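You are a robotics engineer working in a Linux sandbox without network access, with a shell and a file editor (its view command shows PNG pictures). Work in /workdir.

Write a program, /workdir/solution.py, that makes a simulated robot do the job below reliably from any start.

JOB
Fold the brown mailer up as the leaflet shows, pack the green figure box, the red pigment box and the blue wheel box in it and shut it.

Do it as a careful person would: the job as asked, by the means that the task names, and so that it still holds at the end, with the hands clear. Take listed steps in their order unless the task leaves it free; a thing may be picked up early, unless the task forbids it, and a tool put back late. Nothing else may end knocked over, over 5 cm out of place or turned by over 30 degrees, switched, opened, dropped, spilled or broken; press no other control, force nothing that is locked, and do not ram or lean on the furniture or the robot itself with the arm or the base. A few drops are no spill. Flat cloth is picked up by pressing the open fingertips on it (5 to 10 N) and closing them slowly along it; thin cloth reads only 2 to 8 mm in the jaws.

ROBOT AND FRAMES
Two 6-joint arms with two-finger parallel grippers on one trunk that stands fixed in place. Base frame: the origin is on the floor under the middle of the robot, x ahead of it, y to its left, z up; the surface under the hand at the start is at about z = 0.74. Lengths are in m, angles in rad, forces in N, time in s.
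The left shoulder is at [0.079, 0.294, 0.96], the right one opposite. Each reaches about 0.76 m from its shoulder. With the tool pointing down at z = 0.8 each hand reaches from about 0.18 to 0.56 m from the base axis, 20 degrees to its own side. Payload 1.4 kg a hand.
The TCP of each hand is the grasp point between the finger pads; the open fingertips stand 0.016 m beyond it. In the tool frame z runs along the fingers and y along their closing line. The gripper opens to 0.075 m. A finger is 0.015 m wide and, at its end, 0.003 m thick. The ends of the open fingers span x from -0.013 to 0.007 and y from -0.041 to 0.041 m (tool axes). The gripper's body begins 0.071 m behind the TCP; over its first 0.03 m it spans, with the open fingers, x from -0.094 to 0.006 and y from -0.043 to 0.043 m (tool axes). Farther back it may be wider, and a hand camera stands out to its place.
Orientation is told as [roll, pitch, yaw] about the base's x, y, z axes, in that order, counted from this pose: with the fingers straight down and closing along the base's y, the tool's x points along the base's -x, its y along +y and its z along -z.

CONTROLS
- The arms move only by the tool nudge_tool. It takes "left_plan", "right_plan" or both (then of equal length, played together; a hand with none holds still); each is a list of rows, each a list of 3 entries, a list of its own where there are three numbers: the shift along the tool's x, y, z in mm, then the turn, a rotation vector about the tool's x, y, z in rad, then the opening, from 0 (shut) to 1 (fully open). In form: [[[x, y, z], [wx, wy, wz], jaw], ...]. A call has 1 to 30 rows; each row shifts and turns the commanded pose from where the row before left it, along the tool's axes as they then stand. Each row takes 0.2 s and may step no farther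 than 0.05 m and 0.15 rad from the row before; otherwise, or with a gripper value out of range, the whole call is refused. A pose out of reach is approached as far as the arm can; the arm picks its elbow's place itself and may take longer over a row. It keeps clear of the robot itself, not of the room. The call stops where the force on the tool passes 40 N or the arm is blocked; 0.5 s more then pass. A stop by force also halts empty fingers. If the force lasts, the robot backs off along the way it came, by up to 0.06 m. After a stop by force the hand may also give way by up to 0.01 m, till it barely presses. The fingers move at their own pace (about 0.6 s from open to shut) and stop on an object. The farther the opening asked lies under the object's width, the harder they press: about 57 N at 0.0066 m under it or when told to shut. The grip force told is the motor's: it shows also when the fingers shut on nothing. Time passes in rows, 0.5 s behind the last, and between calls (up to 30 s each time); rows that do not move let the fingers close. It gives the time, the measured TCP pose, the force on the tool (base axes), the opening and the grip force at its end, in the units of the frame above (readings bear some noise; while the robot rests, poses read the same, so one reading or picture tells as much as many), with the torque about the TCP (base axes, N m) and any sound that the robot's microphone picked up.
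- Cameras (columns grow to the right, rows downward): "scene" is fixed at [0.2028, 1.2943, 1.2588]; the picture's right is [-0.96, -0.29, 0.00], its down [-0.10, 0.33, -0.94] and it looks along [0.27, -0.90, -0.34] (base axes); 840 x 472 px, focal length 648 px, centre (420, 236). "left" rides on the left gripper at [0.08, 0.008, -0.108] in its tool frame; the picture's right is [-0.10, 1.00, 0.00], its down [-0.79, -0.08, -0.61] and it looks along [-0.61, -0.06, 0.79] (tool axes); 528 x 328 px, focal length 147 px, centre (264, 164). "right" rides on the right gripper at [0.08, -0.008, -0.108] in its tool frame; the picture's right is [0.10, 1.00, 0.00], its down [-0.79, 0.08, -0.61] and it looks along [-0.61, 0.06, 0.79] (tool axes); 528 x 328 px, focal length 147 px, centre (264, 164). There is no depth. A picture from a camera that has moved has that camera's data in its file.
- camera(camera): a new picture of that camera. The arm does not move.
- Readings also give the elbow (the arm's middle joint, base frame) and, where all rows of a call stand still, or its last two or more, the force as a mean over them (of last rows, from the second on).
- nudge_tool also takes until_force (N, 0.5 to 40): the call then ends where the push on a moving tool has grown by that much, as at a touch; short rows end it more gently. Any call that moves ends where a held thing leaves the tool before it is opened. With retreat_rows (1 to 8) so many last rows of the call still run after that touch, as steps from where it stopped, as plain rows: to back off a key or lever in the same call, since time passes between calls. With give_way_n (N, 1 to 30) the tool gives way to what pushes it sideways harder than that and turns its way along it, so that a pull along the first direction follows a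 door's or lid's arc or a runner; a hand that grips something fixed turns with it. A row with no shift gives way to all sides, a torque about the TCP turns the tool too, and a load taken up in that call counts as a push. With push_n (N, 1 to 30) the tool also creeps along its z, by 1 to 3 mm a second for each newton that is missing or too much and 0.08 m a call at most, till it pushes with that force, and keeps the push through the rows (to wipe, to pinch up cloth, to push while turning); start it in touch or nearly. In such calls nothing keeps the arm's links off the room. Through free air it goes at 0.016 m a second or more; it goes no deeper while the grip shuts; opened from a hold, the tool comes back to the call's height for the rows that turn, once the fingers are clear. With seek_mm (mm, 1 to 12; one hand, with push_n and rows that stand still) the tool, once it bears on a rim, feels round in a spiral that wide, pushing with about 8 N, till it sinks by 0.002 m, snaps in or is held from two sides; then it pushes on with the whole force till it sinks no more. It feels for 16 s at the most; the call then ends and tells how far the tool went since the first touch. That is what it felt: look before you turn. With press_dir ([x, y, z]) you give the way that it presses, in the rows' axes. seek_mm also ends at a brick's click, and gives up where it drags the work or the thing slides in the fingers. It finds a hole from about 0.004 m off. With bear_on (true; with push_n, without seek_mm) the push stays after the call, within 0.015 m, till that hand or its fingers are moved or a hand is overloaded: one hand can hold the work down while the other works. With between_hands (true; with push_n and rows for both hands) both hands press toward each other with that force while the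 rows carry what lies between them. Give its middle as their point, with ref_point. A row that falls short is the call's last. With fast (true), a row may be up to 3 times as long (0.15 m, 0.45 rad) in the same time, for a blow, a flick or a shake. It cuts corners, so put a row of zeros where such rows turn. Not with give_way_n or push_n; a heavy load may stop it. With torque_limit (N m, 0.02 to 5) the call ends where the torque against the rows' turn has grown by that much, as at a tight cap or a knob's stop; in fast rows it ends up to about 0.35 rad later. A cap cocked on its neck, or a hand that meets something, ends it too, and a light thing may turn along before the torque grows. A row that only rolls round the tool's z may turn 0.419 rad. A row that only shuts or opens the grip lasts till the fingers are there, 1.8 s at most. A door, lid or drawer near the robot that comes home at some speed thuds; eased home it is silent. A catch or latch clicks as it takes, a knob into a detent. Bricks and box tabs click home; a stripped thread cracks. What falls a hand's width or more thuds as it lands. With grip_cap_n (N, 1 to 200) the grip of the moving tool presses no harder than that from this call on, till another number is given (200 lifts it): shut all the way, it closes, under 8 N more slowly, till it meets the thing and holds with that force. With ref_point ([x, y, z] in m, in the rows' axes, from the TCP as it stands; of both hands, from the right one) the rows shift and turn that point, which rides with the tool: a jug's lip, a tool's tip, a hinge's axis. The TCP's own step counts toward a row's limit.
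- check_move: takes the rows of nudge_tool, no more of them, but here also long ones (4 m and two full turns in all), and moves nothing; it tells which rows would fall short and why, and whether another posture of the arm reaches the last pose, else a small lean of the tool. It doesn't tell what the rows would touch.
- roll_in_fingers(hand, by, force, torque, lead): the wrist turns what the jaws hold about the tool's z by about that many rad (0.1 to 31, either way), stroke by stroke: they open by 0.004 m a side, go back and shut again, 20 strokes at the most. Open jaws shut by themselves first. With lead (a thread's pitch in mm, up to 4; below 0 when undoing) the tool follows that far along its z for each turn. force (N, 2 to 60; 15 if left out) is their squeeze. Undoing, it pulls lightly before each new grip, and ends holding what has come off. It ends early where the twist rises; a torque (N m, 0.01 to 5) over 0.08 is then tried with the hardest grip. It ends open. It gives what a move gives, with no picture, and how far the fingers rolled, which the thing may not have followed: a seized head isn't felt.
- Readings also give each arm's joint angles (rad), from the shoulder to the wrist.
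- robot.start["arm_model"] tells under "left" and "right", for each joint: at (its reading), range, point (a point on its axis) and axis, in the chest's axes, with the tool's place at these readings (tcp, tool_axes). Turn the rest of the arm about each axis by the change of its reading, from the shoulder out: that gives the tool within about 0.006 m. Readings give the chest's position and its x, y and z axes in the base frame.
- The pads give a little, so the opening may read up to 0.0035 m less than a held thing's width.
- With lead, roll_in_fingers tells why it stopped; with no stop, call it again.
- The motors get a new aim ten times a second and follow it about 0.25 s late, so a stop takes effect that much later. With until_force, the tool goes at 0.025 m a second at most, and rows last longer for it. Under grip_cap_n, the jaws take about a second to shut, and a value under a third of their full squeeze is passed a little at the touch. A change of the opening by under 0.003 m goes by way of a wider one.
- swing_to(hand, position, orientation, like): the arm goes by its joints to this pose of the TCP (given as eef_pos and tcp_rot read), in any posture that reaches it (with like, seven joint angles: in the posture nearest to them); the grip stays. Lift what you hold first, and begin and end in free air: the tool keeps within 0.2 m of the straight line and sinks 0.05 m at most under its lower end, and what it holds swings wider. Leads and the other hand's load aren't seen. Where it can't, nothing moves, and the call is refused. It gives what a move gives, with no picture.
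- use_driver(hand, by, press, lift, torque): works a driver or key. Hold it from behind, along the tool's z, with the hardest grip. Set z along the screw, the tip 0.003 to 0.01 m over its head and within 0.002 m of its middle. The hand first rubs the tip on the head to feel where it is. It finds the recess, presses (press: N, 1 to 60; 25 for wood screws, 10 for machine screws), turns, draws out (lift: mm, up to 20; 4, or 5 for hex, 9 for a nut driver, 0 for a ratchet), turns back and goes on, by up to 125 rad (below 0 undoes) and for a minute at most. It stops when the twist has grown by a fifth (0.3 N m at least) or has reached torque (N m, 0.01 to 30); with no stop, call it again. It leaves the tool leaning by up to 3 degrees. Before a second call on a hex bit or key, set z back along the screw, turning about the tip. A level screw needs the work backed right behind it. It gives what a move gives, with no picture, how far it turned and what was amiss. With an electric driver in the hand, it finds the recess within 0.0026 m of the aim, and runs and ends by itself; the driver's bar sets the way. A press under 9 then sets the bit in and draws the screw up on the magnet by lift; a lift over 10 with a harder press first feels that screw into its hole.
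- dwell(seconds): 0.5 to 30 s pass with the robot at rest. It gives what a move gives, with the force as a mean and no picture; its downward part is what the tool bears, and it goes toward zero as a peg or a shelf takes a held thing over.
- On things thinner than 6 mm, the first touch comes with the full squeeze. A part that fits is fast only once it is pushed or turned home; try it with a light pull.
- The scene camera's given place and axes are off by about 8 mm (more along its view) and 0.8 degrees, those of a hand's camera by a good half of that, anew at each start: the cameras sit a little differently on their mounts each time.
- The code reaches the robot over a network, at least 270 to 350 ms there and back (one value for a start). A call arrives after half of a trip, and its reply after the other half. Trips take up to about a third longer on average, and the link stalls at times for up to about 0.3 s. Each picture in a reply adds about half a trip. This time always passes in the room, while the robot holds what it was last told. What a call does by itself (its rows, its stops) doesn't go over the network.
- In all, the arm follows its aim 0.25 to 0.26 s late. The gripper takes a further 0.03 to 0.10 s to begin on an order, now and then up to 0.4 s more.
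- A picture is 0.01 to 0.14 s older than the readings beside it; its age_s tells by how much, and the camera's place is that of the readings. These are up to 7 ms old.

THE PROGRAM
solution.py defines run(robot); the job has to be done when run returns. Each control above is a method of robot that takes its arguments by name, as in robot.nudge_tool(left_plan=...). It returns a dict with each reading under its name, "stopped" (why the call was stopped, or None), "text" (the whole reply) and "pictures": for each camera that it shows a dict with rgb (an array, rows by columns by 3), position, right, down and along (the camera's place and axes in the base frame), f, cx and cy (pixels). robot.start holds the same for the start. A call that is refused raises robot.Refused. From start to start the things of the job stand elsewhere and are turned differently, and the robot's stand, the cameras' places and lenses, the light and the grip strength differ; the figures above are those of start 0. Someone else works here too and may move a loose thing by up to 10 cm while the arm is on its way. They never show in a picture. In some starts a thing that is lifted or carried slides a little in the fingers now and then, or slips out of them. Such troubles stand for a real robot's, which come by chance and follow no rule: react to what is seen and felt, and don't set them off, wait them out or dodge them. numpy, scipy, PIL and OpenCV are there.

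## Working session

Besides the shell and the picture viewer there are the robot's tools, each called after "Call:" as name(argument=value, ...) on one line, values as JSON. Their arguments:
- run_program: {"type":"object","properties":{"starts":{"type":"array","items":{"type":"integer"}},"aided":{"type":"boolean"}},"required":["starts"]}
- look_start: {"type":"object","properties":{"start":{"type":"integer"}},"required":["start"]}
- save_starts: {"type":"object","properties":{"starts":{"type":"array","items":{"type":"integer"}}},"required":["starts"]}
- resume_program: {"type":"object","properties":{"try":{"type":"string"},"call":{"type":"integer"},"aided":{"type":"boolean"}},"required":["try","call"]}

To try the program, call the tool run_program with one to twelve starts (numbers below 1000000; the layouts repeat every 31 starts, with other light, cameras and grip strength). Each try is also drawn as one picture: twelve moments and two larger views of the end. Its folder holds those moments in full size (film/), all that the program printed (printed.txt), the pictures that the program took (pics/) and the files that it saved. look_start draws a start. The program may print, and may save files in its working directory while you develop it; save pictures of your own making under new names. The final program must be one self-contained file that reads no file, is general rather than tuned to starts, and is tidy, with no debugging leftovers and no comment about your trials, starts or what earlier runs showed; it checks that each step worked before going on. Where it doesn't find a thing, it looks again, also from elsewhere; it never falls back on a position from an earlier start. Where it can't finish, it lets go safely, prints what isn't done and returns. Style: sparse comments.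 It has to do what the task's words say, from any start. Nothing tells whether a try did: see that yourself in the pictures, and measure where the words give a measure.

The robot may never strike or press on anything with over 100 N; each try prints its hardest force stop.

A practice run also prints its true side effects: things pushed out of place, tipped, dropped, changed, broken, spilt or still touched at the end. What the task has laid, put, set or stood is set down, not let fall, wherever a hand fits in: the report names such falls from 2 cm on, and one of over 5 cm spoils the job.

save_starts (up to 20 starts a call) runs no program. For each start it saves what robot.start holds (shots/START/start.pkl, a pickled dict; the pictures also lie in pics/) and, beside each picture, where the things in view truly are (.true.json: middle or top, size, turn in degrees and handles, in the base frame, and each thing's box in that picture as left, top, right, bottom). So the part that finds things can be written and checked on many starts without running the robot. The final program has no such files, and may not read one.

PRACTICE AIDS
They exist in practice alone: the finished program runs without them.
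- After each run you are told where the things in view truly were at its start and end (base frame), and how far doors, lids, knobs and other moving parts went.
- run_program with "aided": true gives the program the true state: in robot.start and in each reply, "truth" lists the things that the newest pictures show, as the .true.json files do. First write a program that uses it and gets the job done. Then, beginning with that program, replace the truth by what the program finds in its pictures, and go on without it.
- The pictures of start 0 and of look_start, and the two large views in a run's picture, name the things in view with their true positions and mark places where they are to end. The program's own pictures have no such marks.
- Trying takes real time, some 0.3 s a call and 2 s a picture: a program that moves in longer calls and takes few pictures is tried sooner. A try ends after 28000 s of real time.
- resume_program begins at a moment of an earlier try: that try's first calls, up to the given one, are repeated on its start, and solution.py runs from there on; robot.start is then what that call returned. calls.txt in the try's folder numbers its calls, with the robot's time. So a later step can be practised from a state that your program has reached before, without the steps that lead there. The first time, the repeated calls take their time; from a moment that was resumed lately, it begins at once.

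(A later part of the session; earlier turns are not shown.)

Call:
run_program(starts=[180,181,182,183,184,185,186,187,188,189,190,203])

```text
start 180: the program ran to its end; ended at 1299 s after 544 calls; force stops 0; side effects: none; picture: runs/143_start180/film.png
truly, at the start (base frame, m): brown mailer middle [0.322, 0.229, 0.741], turned -81.0 degrees; green figure box middle [0.294, -0.288, 0.748], turned -105.0 degrees; brown mailer inside top [0.326, 0.23, 0.743], turned -81.0 degrees; red pigment box middle [0.38, -0.129, 0.748], turned -90.0 degrees; blue wheel box middle [0.543, -0.212, 0.748], turned 150.0 degrees; brown mailer right outer wall middle [0.344, 0.091, 0.741], turned to 0.0 degrees (shut 90.0, open 0.0); brown mailer back wall middle [0.419, 0.244, 0.741], turned to -0.0 degrees (shut 90.0, open 0.0); brown mailer right back ear middle [0.438, 0.118, 0.741], turned to 0.0 degrees (shut 90.0, open 0.0); brown mailer right wall top middle [0.35, 0.051, 0.741], turned to 0.0 degrees (shut 90.0, open 0.0); brown mailer front wall middle [0.226, 0.214, 0.741], turned to 0.0 degrees (shut 90.0, open 0.0); brown mailer right front ear middle [0.247, 0.088, 0.741], turned to -0.0 degrees (shut 90.0, open 0.0); brown mailer right inner wall middle [0.356, 0.012, 0.741], turned to 0.0 degrees (shut 90.0, open 0.0); brown mailer lid middle [0.514, 0.259, 0.741], turned to -0.0 degrees (shut 90.0, open 0.0); brown mailer right lid wing middle [0.533, 0.141, 0.741], turned to 0.0 degrees (shut 90.0, open 0.0); brown mailer left outer wall middle [0.3, 0.367, 0.741], turned to 0.0 degrees (shut 90.0, open 0.0); brown mailer left back ear middle [0.398, 0.37, 0.741], turned to 0.0 degrees (shut 90.0, open 0.0)
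truly, at the end (base frame, m): brown mailer right wall top middle [0.427, -0.093, 0.815], turned to 88.2 degrees (shut 90.0, open 0.0); brown mailer right outer wall middle [0.427, -0.096, 0.778], turned to 89.6 degrees (shut 90.0, open 0.0); brown mailer right inner wall middle [0.427, -0.089, 0.779], turned to 91.2 degrees (shut 90.0, open 0.0); brown mailer left wall top middle [0.422, 0.107, 0.815], turned to 87.7 degrees (shut 90.0, open 0.0); brown mailer lid middle [0.425, 0.007, 0.812], turned to 91.4 degrees (shut 90.0, open 0.0); brown mailer left outer wall middle [0.422, 0.111, 0.778], turned to 89.6 degrees (shut 90.0, open 0.0); brown mailer left lid wing middle [0.423, 0.1, 0.785], turned to 89.2 degrees (shut 90.0, open 0.0); brown mailer left inner wall middle [0.422, 0.104, 0.779], turned to 91.7 degrees (shut 90.0, open 0.0); brown mailer front wall middle [0.362, 0.006, 0.778], turned to 89.6 degrees (shut 90.0, open 0.0)
truly, parts that move: brown mailer right outer wall turns from 90 (shut) to 0 (open) degrees: 0 at the start, 0 to 90.1 on the way, 89.6 at the end; brown mailer back wall turns from 90 (shut) to 0 (open) degrees: -0 at the start, -0.1 to 148.1 on the way, 90.8 at the end; brown mailer right back ear turns from 90 (shut) to 0 (open) degrees: 0 at the start, -28.2 to 89.7 on the way, 89.6 at the end; brown mailer right wall top turns from 90 (shut) to 0 (open) degrees: 0 at the start, 0 to 90.2 on the way, 88.2 at the end; brown mailer front wall turns from 90 (shut) to 0 (open) degrees: 0 at the start, 0 to 93.8 on the way, 89.6 at the end; brown mailer right front ear turns from 90 (shut) to 0 (open) degrees: -0 at the start, -0 to 166.6 on the way, 89.6 at the end; brown mailer right inner wall turns from 90 (shut) to 0 (open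) degrees: 0 at the start, -0.1 to 111.1 on the way, 91.2 at the end; brown mailer lid turns from 90 (shut) to 0 (open) degrees: -0 at the start, -59.3 to 96.1 on the way, 91.4 at the end
The mailer is folded, packed and shut.

start 181: the program ran to its end; ended at 1264 s after 514 calls; force stops 0; side effects: none; picture: runs/143_start181/film.png
truly, at the start (base frame, m): brown mailer middle [0.42, 0.134, 0.741], turned -91.0 degrees; green figure box middle [0.544, -0.091, 0.748], turned -75.0 degrees; brown mailer inside top [0.424, 0.134, 0.743], turned -91.0 degrees; red pigment box middle [0.266, -0.082, 0.748], turned -80.0 degrees; blue wheel box middle [0.561, -0.29, 0.748], turned -114.0 degrees; brown mailer right inner wall middle [0.417, -0.085, 0.741], turned to 0.0 degrees (shut 90.0, open 0.0); brown mailer right wall top middle [0.418, -0.046, 0.741], turned to 0.0 degrees (shut 90.0, open 0.0); brown mailer front wall middle [0.322, 0.135, 0.741], turned to 0.0 degrees (shut 90.0, open 0.0); brown mailer right outer wall middle [0.418, -0.006, 0.741], turned to 0.0 degrees (shut 90.0, open 0.0); brown mailer right front ear middle [0.322, 0.007, 0.741], turned to -0.0 degrees (shut 90.0, open 0.0); brown mailer left front ear middle [0.325, 0.263, 0.741], turned to -0.0 degrees (shut 90.0, open 0.0); brown mailer left outer wall middle [0.422, 0.274, 0.741], turned to 0.0 degrees (shut 90.0, open 0.0); brown mailer right back ear middle [0.515, 0.005, 0.741], turned to 0.0 degrees (shut 90.0, open 0.0); brown mailer back wall middle [0.518, 0.133, 0.741], turned to -0.0 degrees (shut 90.0, open 0.0); brown mailer left wall top middle [0.422, 0.314, 0.741], turned to 0.0 degrees (shut 90.0, open 0.0); brown mailer left back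 ear middle [0.518, 0.26, 0.741], turned to 0.0 degrees (shut 90.0, open 0.0)
truly, at the end (base frame, m): brown mailer right wall top middle [0.427, -0.091, 0.815], turned to 85.5 degrees (shut 90.0, open 0.0); brown mailer right outer wall middle [0.427, -0.094, 0.778], turned to 89.6 degrees (shut 90.0, open 0.0); brown mailer right inner wall middle [0.427, -0.087, 0.779], turned to 93.9 degrees (shut 90.0, open 0.0); brown mailer left wall top middle [0.419, 0.109, 0.815], turned to 85.3 degrees (shut 90.0, open 0.0); brown mailer lid middle [0.423, 0.009, 0.812], turned to 91.1 degrees (shut 90.0, open 0.0); brown mailer left outer wall middle [0.419, 0.112, 0.778], turned to 89.6 degrees (shut 90.0, open 0.0); brown mailer left lid wing middle [0.42, 0.101, 0.785], turned to 89.2 degrees (shut 90.0, open 0.0); brown mailer left inner wall middle [0.419, 0.105, 0.779], turned to 94.1 degrees (shut 90.0, open 0.0); brown mailer front wall middle [0.361, 0.007, 0.778], turned to 89.3 degrees (shut 90.0, open 0.0); brown mailer tuck flap middle [0.364, 0.007, 0.777], turned to 88.6 degrees (shut 90.0, open 0.0)
truly, parts that move: brown mailer right inner wall turns from 90 (shut) to 0 (open) degrees: 0 at the start, -0.1 to 109.8 on the way, 93.9 at the end; brown mailer right wall top turns from 90 (shut) to 0 (open) degrees: 0 at the start, -0.1 to 87.3 on the way, 85.5 at the end; brown mailer front wall turns from 90 (shut) to 0 (open) degrees: 0 at the start, 0 to 92.9 on the way, 89.3 at the end; brown mailer right outer wall turns from 90 (shut) to 0 (open) degrees: 0 at the start, 0 to 90.3 on the way, 89.6 at the end; brown mailer right front ear turns from 90 (shut) to 0 (open) degrees: -0 at the start, -0 to 168.3 on the way, 89.5 at the end; brown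 mailer left front ear turns from 90 (shut) to 0 (open) degrees: -0 at the start, -0 to 167.1 on the way, 89.6 at the end; brown mailer left outer wall turns from 90 (shut) to 0 (open) degrees: 0 at the start, -0.2 to 90.2 on the way, 89.6 at the end; brown mailer right back ear turns from 90 (shut) to 0 (open) degrees: 0 at the start, -26.8 to 90 on the way, 89.6 at the end
The mailer is folded, packed and shut.

start 182: the program ran to its end; ended at 571 s after 268 calls; force stops 0; side effects: none; picture: runs/143_start182/film.png
truly, at the start (base frame, m): brown mailer middle [0.486, 0.202, 0.741], turned 28.0 degrees; green figure box middle [0.233, -0.131, 0.748], turned -81.0 degrees; brown mailer inside top [0.484, 0.205, 0.743], turned 28.0 degrees; red pigment box middle [0.399, -0.124, 0.748], turned -113.0 degrees; blue wheel box middle [0.503, -0.235, 0.748], turned 105.0 degrees; brown mailer left wall top middle [0.327, 0.116, 0.741], turned to 0.0 degrees (shut 90.0, open 0.0); brown mailer left inner wall middle [0.293, 0.097, 0.741], turned to 0.0 degrees (shut 90.0, open 0.0); brown mailer left outer wall middle [0.363, 0.135, 0.741], turned to 0.0 degrees (shut 90.0, open 0.0); brown mailer left back ear middle [0.327, 0.226, 0.741], turned to 0.0 degrees (shut 90.0, open 0.0); brown mailer left front ear middle [0.419, 0.056, 0.741], turned to -0.0 degrees (shut 90.0, open 0.0); brown mailer left lid wing middle [0.288, 0.316, 0.741], turned to 0.0 degrees (shut 90.0, open 0.0); brown mailer back wall middle [0.439, 0.288, 0.741], turned to -0.0 degrees (shut 90.0, open 0.0); brown mailer front wall middle [0.532, 0.116, 0.741], turned to 0.0 degrees (shut 90.0, open 0.0); brown mailer lid middle [0.393, 0.373, 0.741], turned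 to -0.0 degrees (shut 90.0, open 0.0); brown mailer tuck flap middle [0.349, 0.454, 0.741], turned to -0.0 degrees (shut 90.0, open 0.0); brown mailer right back ear middle [0.552, 0.347, 0.741], turned to 0.0 degrees (shut 90.0, open 0.0)
truly, at the end (base frame, m): brown mailer middle [0.486, 0.202, 0.741], turned 28.0 degrees; green figure box middle [0.26, -0.128, 0.767], turned -81.0 degrees; brown mailer inside top [0.484, 0.205, 0.743], turned 28.0 degrees; red pigment box middle [0.419, -0.323, 0.748], turned 180.0 degrees; blue wheel box middle [0.311, -0.323, 0.748], turned 180.0 degrees; brown mailer left lid wing middle [0.288, 0.316, 0.741], turned to 0.0 degrees (shut 90.0, open 0.0); brown mailer back wall middle [0.439, 0.288, 0.741], turned to -0.0 degrees (shut 90.0, open 0.0); brown mailer lid middle [0.393, 0.373, 0.741], turned to -0.0 degrees (shut 90.0, open 0.0); brown mailer left back ear middle [0.327, 0.226, 0.741], turned to 0.0 degrees (shut 90.0, open 0.0); brown mailer tuck flap middle [0.349, 0.454, 0.741], turned to -0.0 degrees (shut 90.0, open 0.0); brown mailer left outer wall middle [0.363, 0.135, 0.741], turned to 0.0 degrees (shut 90.0, open 0.0); brown mailer right lid wing middle [0.498, 0.43, 0.741], turned to 0.0 degrees (shut 90.0, open 0.0); brown mailer left wall top middle [0.327, 0.116, 0.741], turned to 0.0 degrees (shut 90.0, open 0.0); brown mailer right back ear middle [0.552, 0.347, 0.741], turned to 0.0 degrees (shut 90.0, open 0.0); brown mailer left inner wall middle [0.293, 0.097, 0.741], turned to 0.0 degrees (shut 90.0, open 0.0); brown mailer right outer wall middle [0.609, 0.268, 0.741], turned to 0.0 degrees (shut 90.0, open 0.0)
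truly, parts that move: brown mailer left wall top turns from 90 (shut) to 0 (open) degrees: 0 at the start, 0 to 0 on the way, 0 at the end; brown mailer left inner wall turns from 90 (shut) to 0 (open) degrees: 0 at the start, 0 to 0 on the way, 0 at the end; brown mailer left outer wall turns from 90 (shut) to 0 (open) degrees: 0 at the start, 0 to 0 on the way, 0 at the end; brown mailer left back ear turns from 90 (shut) to 0 (open) degrees: 0 at the start, 0 to 0 on the way, 0 at the end; brown mailer left front ear turns from 90 (shut) to 0 (open) degrees: -0 at the start, -0 to -0 on the way, -0 at the end; brown mailer left lid wing turns from 90 (shut) to 0 (open) degrees: 0 at the start, 0 to 0 on the way, 0 at the end; brown mailer back wall turns from 90 (shut) to 0 (open) degrees: -0 at the start, -0 to -0 on the way, -0 at the end; brown mailer front wall turns from 90 (shut) to 0 (open) degrees: 0 at the start, 0 to 0 on the way, 0 at the end
Could not move the boxes aside: stopped in row 2 (right hand): the arm was blocked (arm near the robot's body); the commanded pose is now the measured one
Could not move the boxes aside: stopped in row 2 (right hand): the arm was blocked (arm near the robot's body); the commanded pose is now the measured one
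Could not move the boxes aside: stopped in row 2 (right hand): the arm was blocked (arm near the robot's body); the commanded pose is now the measured one
Could not move the boxes aside: not found: green figure box
Not done: move the boxes aside; slide the mailer into reach; fold the back wall up; fold the front wall up; fold and lock the right side; fold and lock the left side; pack the boxes; fold the lid's wings and tuck flap; shut the lid

start 183: the program ran to its end; ended at 1246 s after 509 calls; force stops 0; side effects: none; picture: runs/143_start183/film.png
truly, at the start (base frame, m): brown mailer middle [0.4, 0.178, 0.741], turned -61.0 degrees; green figure box middle [0.32, -0.234, 0.748], turned 179.0 degrees; brown mailer inside top [0.404, 0.18, 0.743], turned -61.0 degrees; red pigment box middle [0.436, -0.231, 0.748], turned 76.0 degrees; blue wheel box middle [0.588, -0.236, 0.748], turned 88.0 degrees; brown mailer front wall middle [0.314, 0.131, 0.741], turned to 0.0 degrees (shut 90.0, open 0.0); brown mailer right front ear middle [0.376, 0.019, 0.741], turned to -0.0 degrees (shut 90.0, open 0.0); brown mailer left front ear middle [0.254, 0.244, 0.741], turned to -0.0 degrees (shut 90.0, open 0.0); brown mailer right outer wall middle [0.467, 0.055, 0.741], turned to 0.0 degrees (shut 90.0, open 0.0); brown mailer left outer wall middle [0.333, 0.301, 0.741], turned to 0.0 degrees (shut 90.0, open 0.0); brown mailer right wall top middle [0.486, 0.02, 0.741], turned to 0.0 degrees (shut 90.0, open 0.0); brown mailer back wall middle [0.486, 0.225, 0.741], turned to -0.0 degrees (shut 90.0, open 0.0); brown mailer left wall top middle [0.314, 0.336, 0.741], turned to 0.0 degrees (shut 90.0, open 0.0); brown mailer right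 inner wall middle [0.505, -0.015, 0.741], turned to 0.0 degrees (shut 90.0, open 0.0); brown mailer right back ear middle [0.546, 0.112, 0.741], turned to 0.0 degrees (shut 90.0, open 0.0); brown mailer left back ear middle [0.424, 0.336, 0.741], turned to 0.0 degrees (shut 90.0, open 0.0)
truly, at the end (base frame, m): brown mailer right wall top middle [0.428, -0.088, 0.815], turned to 89.3 degrees (shut 90.0, open 0.0); brown mailer right outer wall middle [0.429, -0.091, 0.778], turned to 89.6 degrees (shut 90.0, open 0.0); brown mailer right inner wall middle [0.428, -0.084, 0.779], turned to 90.2 degrees (shut 90.0, open 0.0); brown mailer left wall top middle [0.425, 0.112, 0.815], turned to 87.9 degrees (shut 90.0, open 0.0); brown mailer left outer wall middle [0.425, 0.116, 0.778], turned to 89.6 degrees (shut 90.0, open 0.0); brown mailer lid middle [0.428, 0.012, 0.812], turned to 91.6 degrees (shut 90.0, open 0.0); brown mailer left lid wing middle [0.427, 0.105, 0.785], turned to 89.2 degrees (shut 90.0, open 0.0); brown mailer left inner wall middle [0.425, 0.108, 0.779], turned to 91.5 degrees (shut 90.0, open 0.0); brown mailer front wall middle [0.365, 0.011, 0.778], turned to 89.9 degrees (shut 90.0, open 0.0)
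truly, parts that move: brown mailer front wall turns from 90 (shut) to 0 (open) degrees: 0 at the start, -0.6 to 94.6 on the way, 89.9 at the end; brown mailer right front ear turns from 90 (shut) to 0 (open) degrees: -0 at the start, -0 to 167.8 on the way, 89.6 at the end; brown mailer left front ear turns from 90 (shut) to 0 (open) degrees: -0 at the start, -0 to 165.6 on the way, 89.6 at the end; brown mailer right outer wall turns from 90 (shut) to 0 (open) degrees: 0 at the start, 0 to 90.2 on the way, 89.6 at the end; brown mailer left outer wall turns from 90 (shut) to 0 (open) degrees: 0 at the start, -0.2 to 90.2 on the way, 89.6 at the end; brown mailer right wall top turns from 90 (shut) to 0 (open) degrees: 0 at the start, 0 to 99.1 on the way, 89.3 at the end; brown mailer back wall turns from 90 (shut) to 0 (open) degrees: -0 at the start, -0 to 147.5 on the way, 90.5 at the end; brown mailer left wall top turns from 90 (shut) to 0 (open) degrees: 0 at the start, 0 to 91.1 on the way, 87.9 at the end
The mailer is folded, packed and shut.

start 184: the program ran to its end; ended at 1275 s after 532 calls; force stops 0; side effects: none; picture: runs/143_start184/film.png
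truly, at the start (base frame, m): brown mailer middle [0.428, 0.084, 0.741], turned -31.0 degrees; green figure box middle [0.315, -0.237, 0.748], turned -70.0 degrees; brown mailer inside top [0.43, 0.087, 0.743], turned -31.0 degrees; red pigment box middle [0.719, -0.209, 0.748], turned 85.0 degrees; blue wheel box middle [0.514, -0.283, 0.748], turned 5.0 degrees; brown mailer left front ear middle [0.269, 0.066, 0.741], turned to -0.0 degrees (shut 90.0, open 0.0); brown mailer left outer wall middle [0.308, 0.156, 0.741], turned to -0.0 degrees (shut 90.0, open 0.0); brown mailer left wall top middle [0.273, 0.176, 0.741], turned to 0.0 degrees (shut 90.0, open 0.0); brown mailer front wall middle [0.378, 0.0, 0.741], turned to 0.0 degrees (shut 90.0, open 0.0); brown mailer left inner wall middle [0.24, 0.196, 0.741], turned to 0.0 degrees (shut 90.0, open 0.0); brown mailer left back ear middle [0.368, 0.232, 0.741], turned to 0.0 degrees (shut 90.0, open 0.0); brown mailer back wall middle [0.478, 0.168, 0.741], turned to -0.0 degrees (shut 90.0, open 0.0); brown mailer right front ear middle [0.488, -0.065, 0.741], turned to -0.0 degrees (shut 90.0, open 0.0); brown mailer right outer wall middle [0.548, 0.012, 0.741], turned to 0.0 degrees (shut 90.0, open 0.0); brown mailer left lid wing middle [0.425, 0.312, 0.741], turned to 0.0 degrees (shut 90.0, open 0.0); brown mailer lid middle [0.528, 0.251, 0.741], turned to -0.0 degrees (shut 90.0, open 0.0)
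truly, at the end (base frame, m): brown mailer right wall top middle [0.427, -0.104, 0.815], turned to 88.2 degrees (shut 90.0, open 0.0); brown mailer right outer wall middle [0.427, -0.107, 0.778], turned to 89.6 degrees (shut 90.0, open 0.0); brown mailer right inner wall middle [0.427, -0.1, 0.779], turned to 91.2 degrees (shut 90.0, open 0.0); brown mailer left wall top middle [0.432, 0.096, 0.815], turned to 87.1 degrees (shut 90.0, open 0.0); brown mailer lid middle [0.43, -0.004, 0.812], turned to 91.4 degrees (shut 90.0, open 0.0); brown mailer left outer wall middle [0.432, 0.1, 0.778], turned to 89.6 degrees (shut 90.0, open 0.0); brown mailer left lid wing middle [0.434, 0.089, 0.785], turned to 89.2 degrees (shut 90.0, open 0.0); brown mailer left inner wall middle [0.432, 0.093, 0.779], turned to 92.3 degrees (shut 90.0, open 0.0); brown mailer front wall middle [0.368, -0.002, 0.778], turned to 89.6 degrees (shut 90.0, open 0.0)
truly, parts that move: brown mailer left front ear turns from 90 (shut) to 0 (open) degrees: -0 at the start, -0 to 167.5 on the way, 89.6 at the end; brown mailer left outer wall turns from 90 (shut) to 0 (open) degrees: -0 at the start, -0.3 to 90.5 on the way, 89.6 at the end; brown mailer left wall top turns from 90 (shut) to 0 (open) degrees: 0 at the start, 0 to 90.2 on the way, 87.1 at the end; brown mailer front wall turns from 90 (shut) to 0 (open) degrees: 0 at the start, -1.4 to 94 on the way, 89.6 at the end; brown mailer left inner wall turns from 90 (shut) to 0 (open) degrees: 0 at the start, 0 to 109.7 on the way, 92.3 at the end; brown mailer left back ear turns from 90 (shut) to 0 (open) degrees: 0 at the start, -11.2 to 120.5 on the way, 89.6 at the end; brown mailer back wall turns from 90 (shut) to 0 (open) degrees: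 -0 at the start, -0.2 to 148.3 on the way, 90.8 at the end; brown mailer right front ear turns from 90 (shut) to 0 (open) degrees: -0 at the start, -0 to 167.1 on the way, 89.6 at the end
The mailer is folded, packed and shut.

start 185: the program ran to its end; ended at 1215 s after 502 calls; force stops 0; side effects: none; picture: runs/143_start185/film.png
truly, at the start (base frame, m): brown mailer middle [0.393, 0.214, 0.741], turned -72.0 degrees; green figure box middle [0.341, -0.248, 0.748], turned -20.0 degrees; brown mailer inside top [0.397, 0.215, 0.743], turned -72.0 degrees; red pigment box middle [0.307, -0.045, 0.748], turned 180.0 degrees; blue wheel box middle [0.535, -0.087, 0.748], turned -172.0 degrees; brown mailer front wall middle [0.3, 0.185, 0.741], turned to 0.0 degrees (shut 90.0, open 0.0); brown mailer right front ear middle [0.34, 0.063, 0.741], turned to -0.0 degrees (shut 90.0, open 0.0); brown mailer left front ear middle [0.262, 0.306, 0.741], turned to -0.0 degrees (shut 90.0, open 0.0); brown mailer right outer wall middle [0.435, 0.081, 0.741], turned to 0.0 degrees (shut 90.0, open 0.0); brown mailer left outer wall middle [0.35, 0.348, 0.741], turned to 0.0 degrees (shut 90.0, open 0.0); brown mailer back wall middle [0.487, 0.244, 0.741], turned to -0.0 degrees (shut 90.0, open 0.0); brown mailer right wall top middle [0.448, 0.043, 0.741], turned to 0.0 degrees (shut 90.0, open 0.0); brown mailer left wall top middle [0.338, 0.386, 0.741], turned to 0.0 degrees (shut 90.0, open 0.0); brown mailer right back ear middle [0.524, 0.122, 0.741], turned to 0.0 degrees (shut 90.0, open 0.0); brown mailer left back ear middle [0.446, 0.365, 0.741], turned to 0.0 degrees (shut 90.0, open 0.0); brown mailer right inner wall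 middle [0.46, 0.005, 0.741], turned to 0.0 degrees (shut 90.0, open 0.0)
truly, at the end (base frame, m): brown mailer right wall top middle [0.401, -0.092, 0.815], turned to 88.6 degrees (shut 90.0, open 0.0); brown mailer right outer wall middle [0.401, -0.096, 0.778], turned to 89.6 degrees (shut 90.0, open 0.0); brown mailer right lid wing middle [0.402, -0.085, 0.785], turned to 89.2 degrees (shut 90.0, open 0.0); brown mailer right inner wall middle [0.401, -0.089, 0.779], turned to 90.8 degrees (shut 90.0, open 0.0); brown mailer left wall top middle [0.391, 0.108, 0.815], turned to 87.8 degrees (shut 90.0, open 0.0); brown mailer lid middle [0.396, 0.008, 0.812], turned to 91.1 degrees (shut 90.0, open 0.0); brown mailer left outer wall middle [0.391, 0.111, 0.778], turned to 89.6 degrees (shut 90.0, open 0.0); brown mailer left lid wing middle [0.393, 0.1, 0.785], turned to 89.2 degrees (shut 90.0, open 0.0); brown mailer left inner wall middle [0.391, 0.104, 0.779], turned to 91.6 degrees (shut 90.0, open 0.0); brown mailer front wall middle [0.334, 0.005, 0.778], turned to 89.3 degrees (shut 90.0, open 0.0)
truly, parts that move: brown mailer front wall turns from 90 (shut) to 0 (open) degrees: 0 at the start, 0 to 93.6 on the way, 89.3 at the end; brown mailer right front ear turns from 90 (shut) to 0 (open) degrees: -0 at the start, -0 to 170.1 on the way, 89.6 at the end; brown mailer left front ear turns from 90 (shut) to 0 (open) degrees: -0 at the start, -0 to 168.4 on the way, 89.5 at the end; brown mailer right outer wall turns from 90 (shut) to 0 (open) degrees: 0 at the start, -0.1 to 90.1 on the way, 89.6 at the end; brown mailer left outer wall turns from 90 (shut) to 0 (open) degrees: 0 at the start, -0.3 to 90.3 on the way, 89.6 at the end; brown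 mailer back wall turns from 90 (shut) to 0 (open) degrees: -0 at the start, -0.1 to 149.2 on the way, 91 at the end; brown mailer right wall top turns from 90 (shut) to 0 (open) degrees: 0 at the start, 0 to 90.2 on the way, 88.6 at the end; brown mailer left wall top turns from 90 (shut) to 0 (open) degrees: 0 at the start, 0 to 90 on the way, 87.8 at the end
The mailer is folded, packed and shut.

start 186: the program ran to its end; ended at 1281 s after 517 calls; force stops 0; side effects: none; picture: runs/143_start186/film.png
truly, at the start (base frame, m): brown mailer middle [0.447, 0.229, 0.741], turned -88.0 degrees; green figure box middle [0.452, -0.269, 0.748], turned 14.0 degrees; brown mailer inside top [0.451, 0.229, 0.743], turned -88.0 degrees; red pigment box middle [0.625, 0.008, 0.748], turned -155.0 degrees; blue wheel box middle [0.608, -0.127, 0.748], turned -157.0 degrees; brown mailer front wall middle [0.349, 0.226, 0.741], turned to 0.0 degrees (shut 90.0, open 0.0); brown mailer right front ear middle [0.355, 0.098, 0.741], turned to -0.0 degrees (shut 90.0, open 0.0); brown mailer left front ear middle [0.346, 0.353, 0.741], turned to -0.0 degrees (shut 90.0, open 0.0); brown mailer right outer wall middle [0.452, 0.089, 0.741], turned to 0.0 degrees (shut 90.0, open 0.0); brown mailer right wall top middle [0.454, 0.049, 0.741], turned to 0.0 degrees (shut 90.0, open 0.0); brown mailer left outer wall middle [0.442, 0.369, 0.741], turned to 0.0 degrees (shut 90.0, open 0.0); brown mailer back wall middle [0.545, 0.233, 0.741], turned to -0.0 degrees (shut 90.0, open 0.0); brown mailer right inner wall middle [0.455, 0.01, 0.741], turned to 0.0 degrees (shut 90.0, open 0.0); brown mailer right back ear middle [0.548, 0.105, 0.741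], turned to 0.0 degrees (shut 90.0, open 0.0); brown mailer left wall top middle [0.441, 0.409, 0.741], turned to 0.0 degrees (shut 90.0, open 0.0); brown mailer left back ear middle [0.539, 0.36, 0.741], turned to 0.0 degrees (shut 90.0, open 0.0)
truly, at the end (base frame, m): brown mailer right wall top middle [0.414, -0.091, 0.815], turned to 89.0 degrees (shut 90.0, open 0.0); brown mailer right outer wall middle [0.414, -0.095, 0.778], turned to 89.6 degrees (shut 90.0, open 0.0); brown mailer right inner wall middle [0.414, -0.087, 0.779], turned to 90.4 degrees (shut 90.0, open 0.0); brown mailer left wall top middle [0.416, 0.109, 0.815], turned to 82.9 degrees (shut 90.0, open 0.0); brown mailer left outer wall middle [0.416, 0.113, 0.778], turned to 89.7 degrees (shut 90.0, open 0.0); brown mailer lid middle [0.417, 0.009, 0.812], turned to 92.5 degrees (shut 90.0, open 0.0); brown mailer left lid wing middle [0.419, 0.101, 0.785], turned to 89.2 degrees (shut 90.0, open 0.0); brown mailer left inner wall middle [0.416, 0.105, 0.779], turned to 96.5 degrees (shut 90.0, open 0.0); brown mailer front wall middle [0.354, 0.01, 0.778], turned to 90.7 degrees (shut 90.0, open 0.0)
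truly, parts that move: brown mailer front wall turns from 90 (shut) to 0 (open) degrees: 0 at the start, 0 to 92.9 on the way, 90.7 at the end; brown mailer right front ear turns from 90 (shut) to 0 (open) degrees: -0 at the start, -0 to 165 on the way, 89.6 at the end; brown mailer left front ear turns from 90 (shut) to 0 (open) degrees: -0 at the start, -0 to 166.5 on the way, 89.6 at the end; brown mailer right outer wall turns from 90 (shut) to 0 (open) degrees: 0 at the start, -0.1 to 90.2 on the way, 89.6 at the end; brown mailer right wall top turns from 90 (shut) to 0 (open) degrees: 0 at the start, 0 to 98.7 on the way, 89 at the end; brown mailer left outer wall turns from 90 (shut) to 0 (open) degrees: 0 at the start, -0.3 to 90.3 on the way, 89.7 at the end; brown mailer back wall turns from 90 (shut) to 0 (open) degrees: -0 at the start, -0.1 to 148.8 on the way, 89.7 at the end; brown mailer right inner wall turns from 90 (shut) to 0 (open) degrees: 0 at the start, 0 to 107.9 on the way, 90.4 at the end
The mailer is folded, packed and shut.

start 187: the program ran to its end; ended at 1306 s after 546 calls; force stops 0; side effects: none; picture: runs/143_start187/film.png
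truly, at the start (base frame, m): brown mailer middle [0.431, 0.276, 0.741], turned -57.0 degrees; green figure box middle [0.294, -0.232, 0.748], turned 125.0 degrees; brown mailer inside top [0.434, 0.278, 0.743], turned -57.0 degrees; red pigment box middle [0.395, -0.161, 0.748], turned 93.0 degrees; blue wheel box middle [0.492, -0.067, 0.748], turned -57.0 degrees; brown mailer front wall middle [0.348, 0.223, 0.741], turned to 0.0 degrees (shut 90.0, open 0.0); brown mailer left front ear middle [0.281, 0.331, 0.741], turned to -0.0 degrees (shut 90.0, open 0.0); brown mailer left outer wall middle [0.355, 0.394, 0.741], turned to 0.0 degrees (shut 90.0, open 0.0); brown mailer right front ear middle [0.418, 0.116, 0.741], turned to -0.0 degrees (shut 90.0, open 0.0); brown mailer left wall top middle [0.334, 0.427, 0.741], turned to 0.0 degrees (shut 90.0, open 0.0); brown mailer right outer wall middle [0.506, 0.158, 0.741], turned to 0.0 degrees (shut 90.0, open 0.0); brown mailer back wall middle [0.513, 0.329, 0.741], turned to -0.0 degrees (shut 90.0, open 0.0); brown mailer left inner wall middle [0.313, 0.46, 0.741], turned to 0.0 degrees (shut 90.0, open 0.0); brown mailer left back ear middle [0.444, 0.435, 0.741], turned to 0.0 degrees (shut 90.0, open 0.0); brown mailer right wall top middle [0.527, 0.124, 0.741], turned to 0.0 degrees (shut 90.0, open 0.0); brown mailer right back ear middle [0.581, 0.22, 0.741], turned to 0.0 degrees (shut 90.0, open 0.0)
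truly, at the end (base frame, m): brown mailer right wall top middle [0.421, -0.101, 0.815], turned to 88.8 degrees (shut 90.0, open 0.0); brown mailer right outer wall middle [0.421, -0.105, 0.778], turned to 89.6 degrees (shut 90.0, open 0.0); brown mailer right inner wall middle [0.421, -0.098, 0.779], turned to 90.6 degrees (shut 90.0, open 0.0); brown mailer left wall top middle [0.429, 0.099, 0.815], turned to 87.7 degrees (shut 90.0, open 0.0); brown mailer lid middle [0.425, -0.001, 0.812], turned to 91.1 degrees (shut 90.0, open 0.0); brown mailer left outer wall middle [0.429, 0.102, 0.778], turned to 89.6 degrees (shut 90.0, open 0.0); brown mailer left lid wing middle [0.429, 0.091, 0.785], turned to 89.2 degrees (shut 90.0, open 0.0); brown mailer left inner wall middle [0.428, 0.095, 0.779], turned to 91.7 degrees (shut 90.0, open 0.0); brown mailer front wall middle [0.363, 0.001, 0.778], turned to 89.3 degrees (shut 90.0, open 0.0)
truly, parts that move: brown mailer front wall turns from 90 (shut) to 0 (open) degrees: 0 at the start, 0 to 93.2 on the way, 89.3 at the end; brown mailer left front ear turns from 90 (shut) to 0 (open) degrees: -0 at the start, -0 to 164.8 on the way, 89.5 at the end; brown mailer left outer wall turns from 90 (shut) to 0 (open) degrees: 0 at the start, -0.2 to 90.3 on the way, 89.6 at the end; brown mailer right front ear turns from 90 (shut) to 0 (open) degrees: -0 at the start, -0 to 168.6 on the way, 89.6 at the end; brown mailer left wall top turns from 90 (shut) to 0 (open) degrees: 0 at the start, -0.3 to 90.7 on the way, 87.7 at the end; brown mailer right outer wall turns from 90 (shut) to 0 (open) degrees: 0 at the start, 0 to 90.2 on the way, 89.6 at the end; brown mailer back wall turns from 90 (shut) to 0 (open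) degrees: -0 at the start, -0.1 to 148.2 on the way, 91 at the end; brown mailer left inner wall turns from 90 (shut) to 0 (open) degrees: 0 at the start, 0 to 109.8 on the way, 91.7 at the end
The mailer is folded, packed and shut.

start 188: the program ran to its end; ended at 1264 s after 528 calls; force stops 0; side effects: none; picture: runs/143_start188/film.png
truly, at the start (base frame, m): brown mailer middle [0.431, 0.234, 0.741], turned -121.0 degrees; green figure box middle [0.629, -0.152, 0.748], turned -55.0 degrees; brown mailer inside top [0.434, 0.231, 0.743], turned -121.0 degrees; red pigment box middle [0.442, -0.215, 0.748], turned -139.0 degrees; blue wheel box middle [0.426, -0.121, 0.748], turned 175.0 degrees; brown mailer right inner wall middle [0.319, 0.045, 0.741], turned to 0.0 degrees (shut 90.0, open 0.0); brown mailer right front ear middle [0.282, 0.173, 0.741], turned to -0.0 degrees (shut 90.0, open 0.0); brown mailer right wall top middle [0.339, 0.079, 0.741], turned to 0.0 degrees (shut 90.0, open 0.0); brown mailer right outer wall middle [0.359, 0.113, 0.741], turned to 0.0 degrees (shut 90.0, open 0.0); brown mailer right back ear middle [0.448, 0.074, 0.741], turned to 0.0 degrees (shut 90.0, open 0.0); brown mailer front wall middle [0.347, 0.283, 0.741], turned to 0.0 degrees (shut 90.0, open 0.0); brown mailer right lid wing middle [0.537, 0.031, 0.741], turned to 0.0 degrees (shut 90.0, open 0.0); brown mailer back wall middle [0.515, 0.183, 0.741], turned to -0.0 degrees (shut 90.0, open 0.0); brown mailer left front ear middle [0.413, 0.393, 0.741], turned to -0.0 degrees (shut 90.0, open 0.0); brown mailer left outer wall middle [0.502, 0.354, 0.741], turned to 0.0 degrees (shut 90.0, open 0.0); brown mailer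 lid middle [0.598, 0.134, 0.741], turned to -0.0 degrees (shut 90.0, open 0.0)
truly, at the end (base frame, m): brown mailer right wall top middle [0.427, -0.09, 0.815], turned to 88.9 degrees (shut 90.0, open 0.0); brown mailer right outer wall middle [0.427, -0.094, 0.778], turned to 89.6 degrees (shut 90.0, open 0.0); brown mailer right lid wing middle [0.428, -0.082, 0.785], turned to 89.2 degrees (shut 90.0, open 0.0); brown mailer right inner wall middle [0.427, -0.086, 0.779], turned to 90.5 degrees (shut 90.0, open 0.0); brown mailer left wall top middle [0.429, 0.11, 0.815], turned to 87.8 degrees (shut 90.0, open 0.0); brown mailer lid middle [0.428, 0.01, 0.812], turned to 91.1 degrees (shut 90.0, open 0.0); brown mailer left outer wall middle [0.429, 0.113, 0.778], turned to 89.6 degrees (shut 90.0, open 0.0); brown mailer left lid wing middle [0.43, 0.102, 0.785], turned to 89.2 degrees (shut 90.0, open 0.0); brown mailer left inner wall middle [0.429, 0.106, 0.779], turned to 91.6 degrees (shut 90.0, open 0.0); brown mailer front wall middle [0.366, 0.011, 0.778], turned to 89.3 degrees (shut 90.0, open 0.0)
truly, parts that move: brown mailer right inner wall turns from 90 (shut) to 0 (open) degrees: 0 at the start, 0 to 112.6 on the way, 90.5 at the end; brown mailer right front ear turns from 90 (shut) to 0 (open) degrees: -0 at the start, -0 to 170 on the way, 89.5 at the end; brown mailer right wall top turns from 90 (shut) to 0 (open) degrees: 0 at the start, 0 to 98.5 on the way, 88.9 at the end; brown mailer right outer wall turns from 90 (shut) to 0 (open) degrees: 0 at the start, -0.1 to 90.3 on the way, 89.6 at the end; brown mailer right back ear turns from 90 (shut) to 0 (open) degrees: 0 at the start, -27.2 to 89.9 on the way, 89.6 at the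 end; brown mailer front wall turns from 90 (shut) to 0 (open) degrees: 0 at the start, 0 to 93.3 on the way, 89.3 at the end; brown mailer right lid wing turns from 90 (shut) to 0 (open) degrees: 0 at the start, -10.1 to 94.2 on the way, 89.2 at the end; brown mailer back wall turns from 90 (shut) to 0 (open) degrees: -0 at the start, -0.1 to 147.6 on the way, 91 at the end
The mailer is folded, packed and shut.

start 189: the program ran to its end; ended at 1229 s after 513 calls; force stops 0; side effects: none; picture: runs/143_start189/film.png
truly, at the start (base frame, m): brown mailer middle [0.443, 0.162, 0.741], turned -122.0 degrees; green figure box middle [0.293, -0.166, 0.748], turned -56.0 degrees; brown mailer inside top [0.446, 0.16, 0.743], turned -122.0 degrees; red pigment box middle [0.422, -0.204, 0.748], turned 141.0 degrees; blue wheel box middle [0.665, -0.14, 0.748], turned 108.0 degrees; brown mailer right front ear middle [0.293, 0.105, 0.741], turned to -0.0 degrees (shut 90.0, open 0.0); brown mailer front wall middle [0.36, 0.214, 0.741], turned to 0.0 degrees (shut 90.0, open 0.0); brown mailer right outer wall middle [0.368, 0.043, 0.741], turned to 0.0 degrees (shut 90.0, open 0.0); brown mailer right inner wall middle [0.326, -0.024, 0.741], turned to 0.0 degrees (shut 90.0, open 0.0); brown mailer right wall top middle [0.347, 0.009, 0.741], turned to 0.0 degrees (shut 90.0, open 0.0); brown mailer right back ear middle [0.457, 0.002, 0.741], turned to 0.0 degrees (shut 90.0, open 0.0); brown mailer back wall middle [0.526, 0.11, 0.741], turned to -0.0 degrees (shut 90.0, open 0.0); brown mailer left front ear middle [0.428, 0.321, 0.741], turned to -0.0 degrees (shut 90.0, open 0.0); brown mailer right lid wing middle [0.544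, -0.042, 0.741], turned to 0.0 degrees (shut 90.0, open 0.0); brown mailer left outer wall middle [0.517, 0.281, 0.741], turned to 0.0 degrees (shut 90.0, open 0.0); brown mailer left wall top middle [0.538, 0.314, 0.741], turned to 0.0 degrees (shut 90.0, open 0.0)
truly, at the end (base frame, m): brown mailer right wall top middle [0.43, -0.09, 0.815], turned to 85.8 degrees (shut 90.0, open 0.0); brown mailer right outer wall middle [0.43, -0.094, 0.778], turned to 89.6 degrees (shut 90.0, open 0.0); brown mailer right inner wall middle [0.43, -0.086, 0.779], turned to 93.6 degrees (shut 90.0, open 0.0); brown mailer left wall top middle [0.429, 0.11, 0.815], turned to 81.7 degrees (shut 90.0, open 0.0); brown mailer left outer wall middle [0.429, 0.113, 0.778], turned to 89.7 degrees (shut 90.0, open 0.0); brown mailer lid middle [0.431, 0.01, 0.812], turned to 92.1 degrees (shut 90.0, open 0.0); brown mailer left inner wall middle [0.429, 0.106, 0.78], turned to 97.7 degrees (shut 90.0, open 0.0); brown mailer front wall middle [0.368, 0.009, 0.778], turned to 90.4 degrees (shut 90.0, open 0.0)
truly, parts that move: brown mailer right front ear turns from 90 (shut) to 0 (open) degrees: -0 at the start, -0 to 167.1 on the way, 89.6 at the end; brown mailer front wall turns from 90 (shut) to 0 (open) degrees: 0 at the start, 0 to 93.7 on the way, 90.4 at the end; brown mailer right outer wall turns from 90 (shut) to 0 (open) degrees: 0 at the start, -0.1 to 90.2 on the way, 89.6 at the end; brown mailer right inner wall turns from 90 (shut) to 0 (open) degrees: 0 at the start, 0 to 111.4 on the way, 93.6 at the end; brown mailer right wall top turns from 90 (shut) to 0 (open) degrees: 0 at the start, 0 to 87.5 on the way, 85.8 at the end; brown mailer right back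 ear turns from 90 (shut) to 0 (open) degrees: 0 at the start, -29.3 to 89.9 on the way, 89.6 at the end; brown mailer back wall turns from 90 (shut) to 0 (open) degrees: -0 at the start, -0.1 to 148.6 on the way, 90 at the end; brown mailer left front ear turns from 90 (shut) to 0 (open) degrees: -0 at the start, -0 to 165.3 on the way, 89.6 at the end
The mailer is folded, packed and shut.

start 190: the program ran to its end; ended at 1301 s after 546 calls; force stops 0; side effects: none; picture: runs/143_start190/film.png
truly, at the start (base frame, m): brown mailer middle [0.413, 0.21, 0.741], turned -80.0 degrees; green figure box middle [0.447, -0.295, 0.748], turned 6.0 degrees; brown mailer inside top [0.417, 0.211, 0.743], turned -80.0 degrees; red pigment box middle [0.368, -0.121, 0.748], turned 42.0 degrees; blue wheel box middle [0.549, -0.106, 0.748], turned 60.0 degrees; brown mailer front wall middle [0.317, 0.194, 0.741], turned to 0.0 degrees (shut 90.0, open 0.0); brown mailer right front ear middle [0.339, 0.069, 0.741], turned to -0.0 degrees (shut 90.0, open 0.0); brown mailer left front ear middle [0.297, 0.32, 0.741], turned to -0.0 degrees (shut 90.0, open 0.0); brown mailer right outer wall middle [0.436, 0.072, 0.741], turned to 0.0 degrees (shut 90.0, open 0.0); brown mailer right wall top middle [0.443, 0.033, 0.741], turned to 0.0 degrees (shut 90.0, open 0.0); brown mailer left outer wall middle [0.39, 0.349, 0.741], turned to 0.0 degrees (shut 90.0, open 0.0); brown mailer right inner wall middle [0.45, -0.006, 0.741], turned to 0.0 degrees (shut 90.0, open 0.0); brown mailer back wall middle [0.51, 0.227, 0.741], turned to -0.0 degrees (shut 90.0, open 0.0); brown mailer left wall top middle [0.383, 0.388, 0.741], turned to 0.0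 degrees (shut 90.0, open 0.0); brown mailer right back ear middle [0.53, 0.101, 0.741], turned to 0.0 degrees (shut 90.0, open 0.0); brown mailer left back ear middle [0.487, 0.352, 0.741], turned to 0.0 degrees (shut 90.0, open 0.0)
truly, at the end (base frame, m): brown mailer right wall top middle [0.43, -0.09, 0.815], turned to 88.4 degrees (shut 90.0, open 0.0); brown mailer right outer wall middle [0.43, -0.093, 0.778], turned to 89.6 degrees (shut 90.0, open 0.0); brown mailer right inner wall middle [0.43, -0.086, 0.779], turned to 91.0 degrees (shut 90.0, open 0.0); brown mailer left wall top middle [0.423, 0.11, 0.815], turned to 87.0 degrees (shut 90.0, open 0.0); brown mailer left outer wall middle [0.422, 0.113, 0.778], turned to 89.6 degrees (shut 90.0, open 0.0); brown mailer left lid wing middle [0.424, 0.102, 0.785], turned to 89.2 degrees (shut 90.0, open 0.0); brown mailer lid middle [0.427, 0.01, 0.812], turned to 91.3 degrees (shut 90.0, open 0.0); brown mailer left inner wall middle [0.423, 0.106, 0.779], turned to 92.4 degrees (shut 90.0, open 0.0); brown mailer front wall middle [0.364, 0.008, 0.778], turned to 89.5 degrees (shut 90.0, open 0.0)
truly, parts that move: brown mailer front wall turns from 90 (shut) to 0 (open) degrees: 0 at the start, 0 to 94.2 on the way, 89.5 at the end; brown mailer right front ear turns from 90 (shut) to 0 (open) degrees: -0 at the start, -0 to 167.7 on the way, 89.6 at the end; brown mailer left front ear turns from 90 (shut) to 0 (open) degrees: -0 at the start, -0 to 167.6 on the way, 89.6 at the end; brown mailer right outer wall turns from 90 (shut) to 0 (open) degrees: 0 at the start, 0 to 90 on the way, 89.6 at the end; brown mailer right wall top turns from 90 (shut) to 0 (open) degrees: 0 at the start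, 0 to 98.1 on the way, 88.4 at the end; brown mailer left outer wall turns from 90 (shut) to 0 (open) degrees: 0 at the start, -0.2 to 90.3 on the way, 89.6 at the end; brown mailer right inner wall turns from 90 (shut) to 0 (open) degrees: 0 at the start, 0 to 109.7 on the way, 91 at the end; brown mailer back wall turns from 90 (shut) to 0 (open) degrees: -0 at the start, -0.1 to 148.7 on the way, 90.8 at the end
The mailer is folded, packed and shut.

start 203: the program ran to its end; ended at 1284 s after 532 calls; force stops 0; side effects: none; picture: runs/143_start203/film.png
truly, at the start (base frame, m): brown mailer middle [0.352, 0.31, 0.741], turned -109.0 degrees; green figure box middle [0.452, 0.054, 0.748], turned 165.0 degrees; brown mailer inside top [0.356, 0.308, 0.743], turned -109.0 degrees; red pigment box middle [0.491, -0.234, 0.748], turned 4.0 degrees; blue wheel box middle [0.55, -0.087, 0.748], turned -33.0 degrees; brown mailer front wall middle [0.259, 0.341, 0.741], turned to 0.0 degrees (shut 90.0, open 0.0); brown mailer back wall middle [0.445, 0.278, 0.741], turned to -0.0 degrees (shut 90.0, open 0.0); brown mailer right outer wall middle [0.307, 0.177, 0.741], turned to 0.0 degrees (shut 90.0, open 0.0); brown mailer right front ear middle [0.219, 0.22, 0.741], turned to -0.0 degrees (shut 90.0, open 0.0); brown mailer right back ear middle [0.403, 0.158, 0.741], turned to 0.0 degrees (shut 90.0, open 0.0); brown mailer left outer wall middle [0.397, 0.442, 0.741], turned to 0.0 degrees (shut 90.0, open 0.0); brown mailer right wall top middle [0.294, 0.139, 0.741], turned to 0.0 degrees (shut 90.0, open 0.0); brown mailer left front ear middle [0.301, 0.461, 0.741], turned to -0.0 degrees (shut 90.0, open 0.0); brown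 mailer right inner wall middle [0.282, 0.102, 0.741], turned to 0.0 degrees (shut 90.0, open 0.0); brown mailer left back ear middle [0.484, 0.399, 0.741], turned to 0.0 degrees (shut 90.0, open 0.0); brown mailer left wall top middle [0.41, 0.48, 0.741], turned to 0.0 degrees (shut 90.0, open 0.0)
truly, at the end (base frame, m): brown mailer right wall top middle [0.424, -0.086, 0.815], turned to 89.1 degrees (shut 90.0, open 0.0); brown mailer right outer wall middle [0.424, -0.089, 0.778], turned to 89.6 degrees (shut 90.0, open 0.0); brown mailer right inner wall middle [0.424, -0.082, 0.779], turned to 90.3 degrees (shut 90.0, open 0.0); brown mailer left wall top middle [0.42, 0.115, 0.815], turned to 87.9 degrees (shut 90.0, open 0.0); brown mailer left outer wall middle [0.42, 0.118, 0.778], turned to 89.6 degrees (shut 90.0, open 0.0); brown mailer lid middle [0.423, 0.014, 0.812], turned to 91.3 degrees (shut 90.0, open 0.0); brown mailer left lid wing middle [0.421, 0.107, 0.785], turned to 89.2 degrees (shut 90.0, open 0.0); brown mailer left inner wall middle [0.42, 0.111, 0.779], turned to 91.5 degrees (shut 90.0, open 0.0); brown mailer front wall middle [0.36, 0.013, 0.778], turned to 89.5 degrees (shut 90.0, open 0.0); brown mailer back wall middle [0.483, 0.016, 0.778], turned to 90.8 degrees (shut 90.0, open 0.0)
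truly, parts that move: brown mailer front wall turns from 90 (shut) to 0 (open) degrees: 0 at the start, 0 to 93 on the way, 89.5 at the end; brown mailer back wall turns from 90 (shut) to 0 (open) degrees: -0 at the start, -0.1 to 149 on the way, 90.8 at the end; brown mailer right outer wall turns from 90 (shut) to 0 (open) degrees: 0 at the start, 0 to 90.2 on the way, 89.6 at the end; brown mailer right front ear turns from 90 (shut) to 0 (open) degrees: -0 at the start, -0 to 165 on the way, 89.6 at the end; brown mailer right back ear turns from 90 (shut) to 0 (open) degrees: 0 at the start, -30.8 to 89.8 on the way, 89.6 at the end; brown mailer left outer wall turns from 90 (shut) to 0 (open) degrees: 0 at the start, -0.3 to 90.3 on the way, 89.6 at the end; brown mailer right wall top turns from 90 (shut) to 0 (open) degrees: 0 at the start, 0 to 98.8 on the way, 89.1 at the end; brown mailer left front ear turns from 90 (shut) to 0 (open) degrees: -0 at the start, -0 to 167.2 on the way, 89.6 at the end
The mailer is folded, packed and shut.
```

```bash
cd /workdir && cp solution.py bak/solution_143.py && cp -r src bak/src_143; sed -n 95,200p runs/143_start182/calls.txt | cut -c1-220
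```

```text
95 211.2 s camera
96 216.1 s nudge_tool
97 216.5 s camera
98 217.2 s camera
99 222.0 s nudge_tool
100 223.3 s nudge_tool
101 224.4 s nudge_tool
102 225.6 s nudge_tool
103 227.3 s nudge_tool
104 233.9 s nudge_tool
105 235.0 s swing_to
106 236.6 s nudge_tool
107 239.9 s nudge_tool
108 240.2 s camera
109 241.3 s camera
110 246.9 s nudge_tool
111 247.3 s camera
112 254.5 s nudge_tool
113 257.0 s nudge_tool
114 257.4 s camera
115 258.9 s nudge_tool
116 260.0 s nudge_tool
117 261.6 s nudge_tool
118 263.3 s nudge_tool
119 269.8 s nudge_tool
120 270.9 s swing_to
121 272.5 s nudge_tool
122 275.8 s nudge_tool
123 276.1 s camera
124 277.0 s camera
125 282.1 s nudge_tool
126 282.4 s camera
127 283.9 s nudge_tool
128 285.0 s nudge_tool
129 286.7 s nudge_tool
130 288.5 s nudge_tool
131 289.7 s nudge_tool
132 292.9 s nudge_tool
133 294.9 s nudge_tool
134 296.2 s swing_to
135 299.1 s nudge_tool
136 303.2 s nudge_tool
137 304.3 s swing_to
138 306.8 s nudge_tool
139 307.2 s camera
140 308.2 s camera
141 313.7 s nudge_tool
142 314.0 s camera
143 321.3 s nudge_tool
144 323.7 s nudge_tool
145 324.1 s camera
146 325.6 s nudge_tool
147 326.6 s nudge_tool
148 328.2 s nudge_tool
149 329.3 s nudge_tool
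150 330.4 s nudge_tool
151 331.5 s nudge_tool
152 332.6 s nudge_tool
153 335.4 s nudge_tool
154 337.1 s nudge_tool
155 338.1 s swing_to
156 340.8 s nudge_tool
157 345.2 s nudge_tool
158 346.3 s swing_to
159 349.0 s nudge_tool
160 349.4 s camera
161 350.3 s camera
162 355.1 s nudge_tool
163 355.5 s camera
164 356.9 s nudge_tool
165 358.0 s nudge_tool
166 359.6 s nudge_tool
167 361.2 s nudge_tool
168 367.7 s nudge_tool
169 368.8 s swing_to
170 370.9 s nudge_tool
171 372.4 s nudge_tool
172 374.3 s nudge_tool
173 377.6 s nudge_tool
174 377.9 s camera
175 378.8 s camera
176 384.2 s nudge_tool
177 384.6 s camera
178 389.9 s nudge_tool
179 390.3 s camera
180 390.9 s camera
181 396.1 s nudge_tool
182 397.6 s nudge_tool
183 399.2 s nudge_tool
184 400.7 s nudge_tool
185 402.4 s nudge_tool
186 405.7 s nudge_tool
187 410.6 s nudge_tool
188 411.7 s swing_to
189 412.1 s camera
190 412.8 s camera
191 418.2 s nudge_tool
192 418.5 s camera
193 426.1 s nudge_tool
194 428.8 s nudge_tool
195 429.1 s camera
196 430.6 s nudge_tool
197 431.7 s nudge_tool
198 433.4 s nudge_tool
199 435.0 s nudge_tool
200 441.6 s nudge_tool
```

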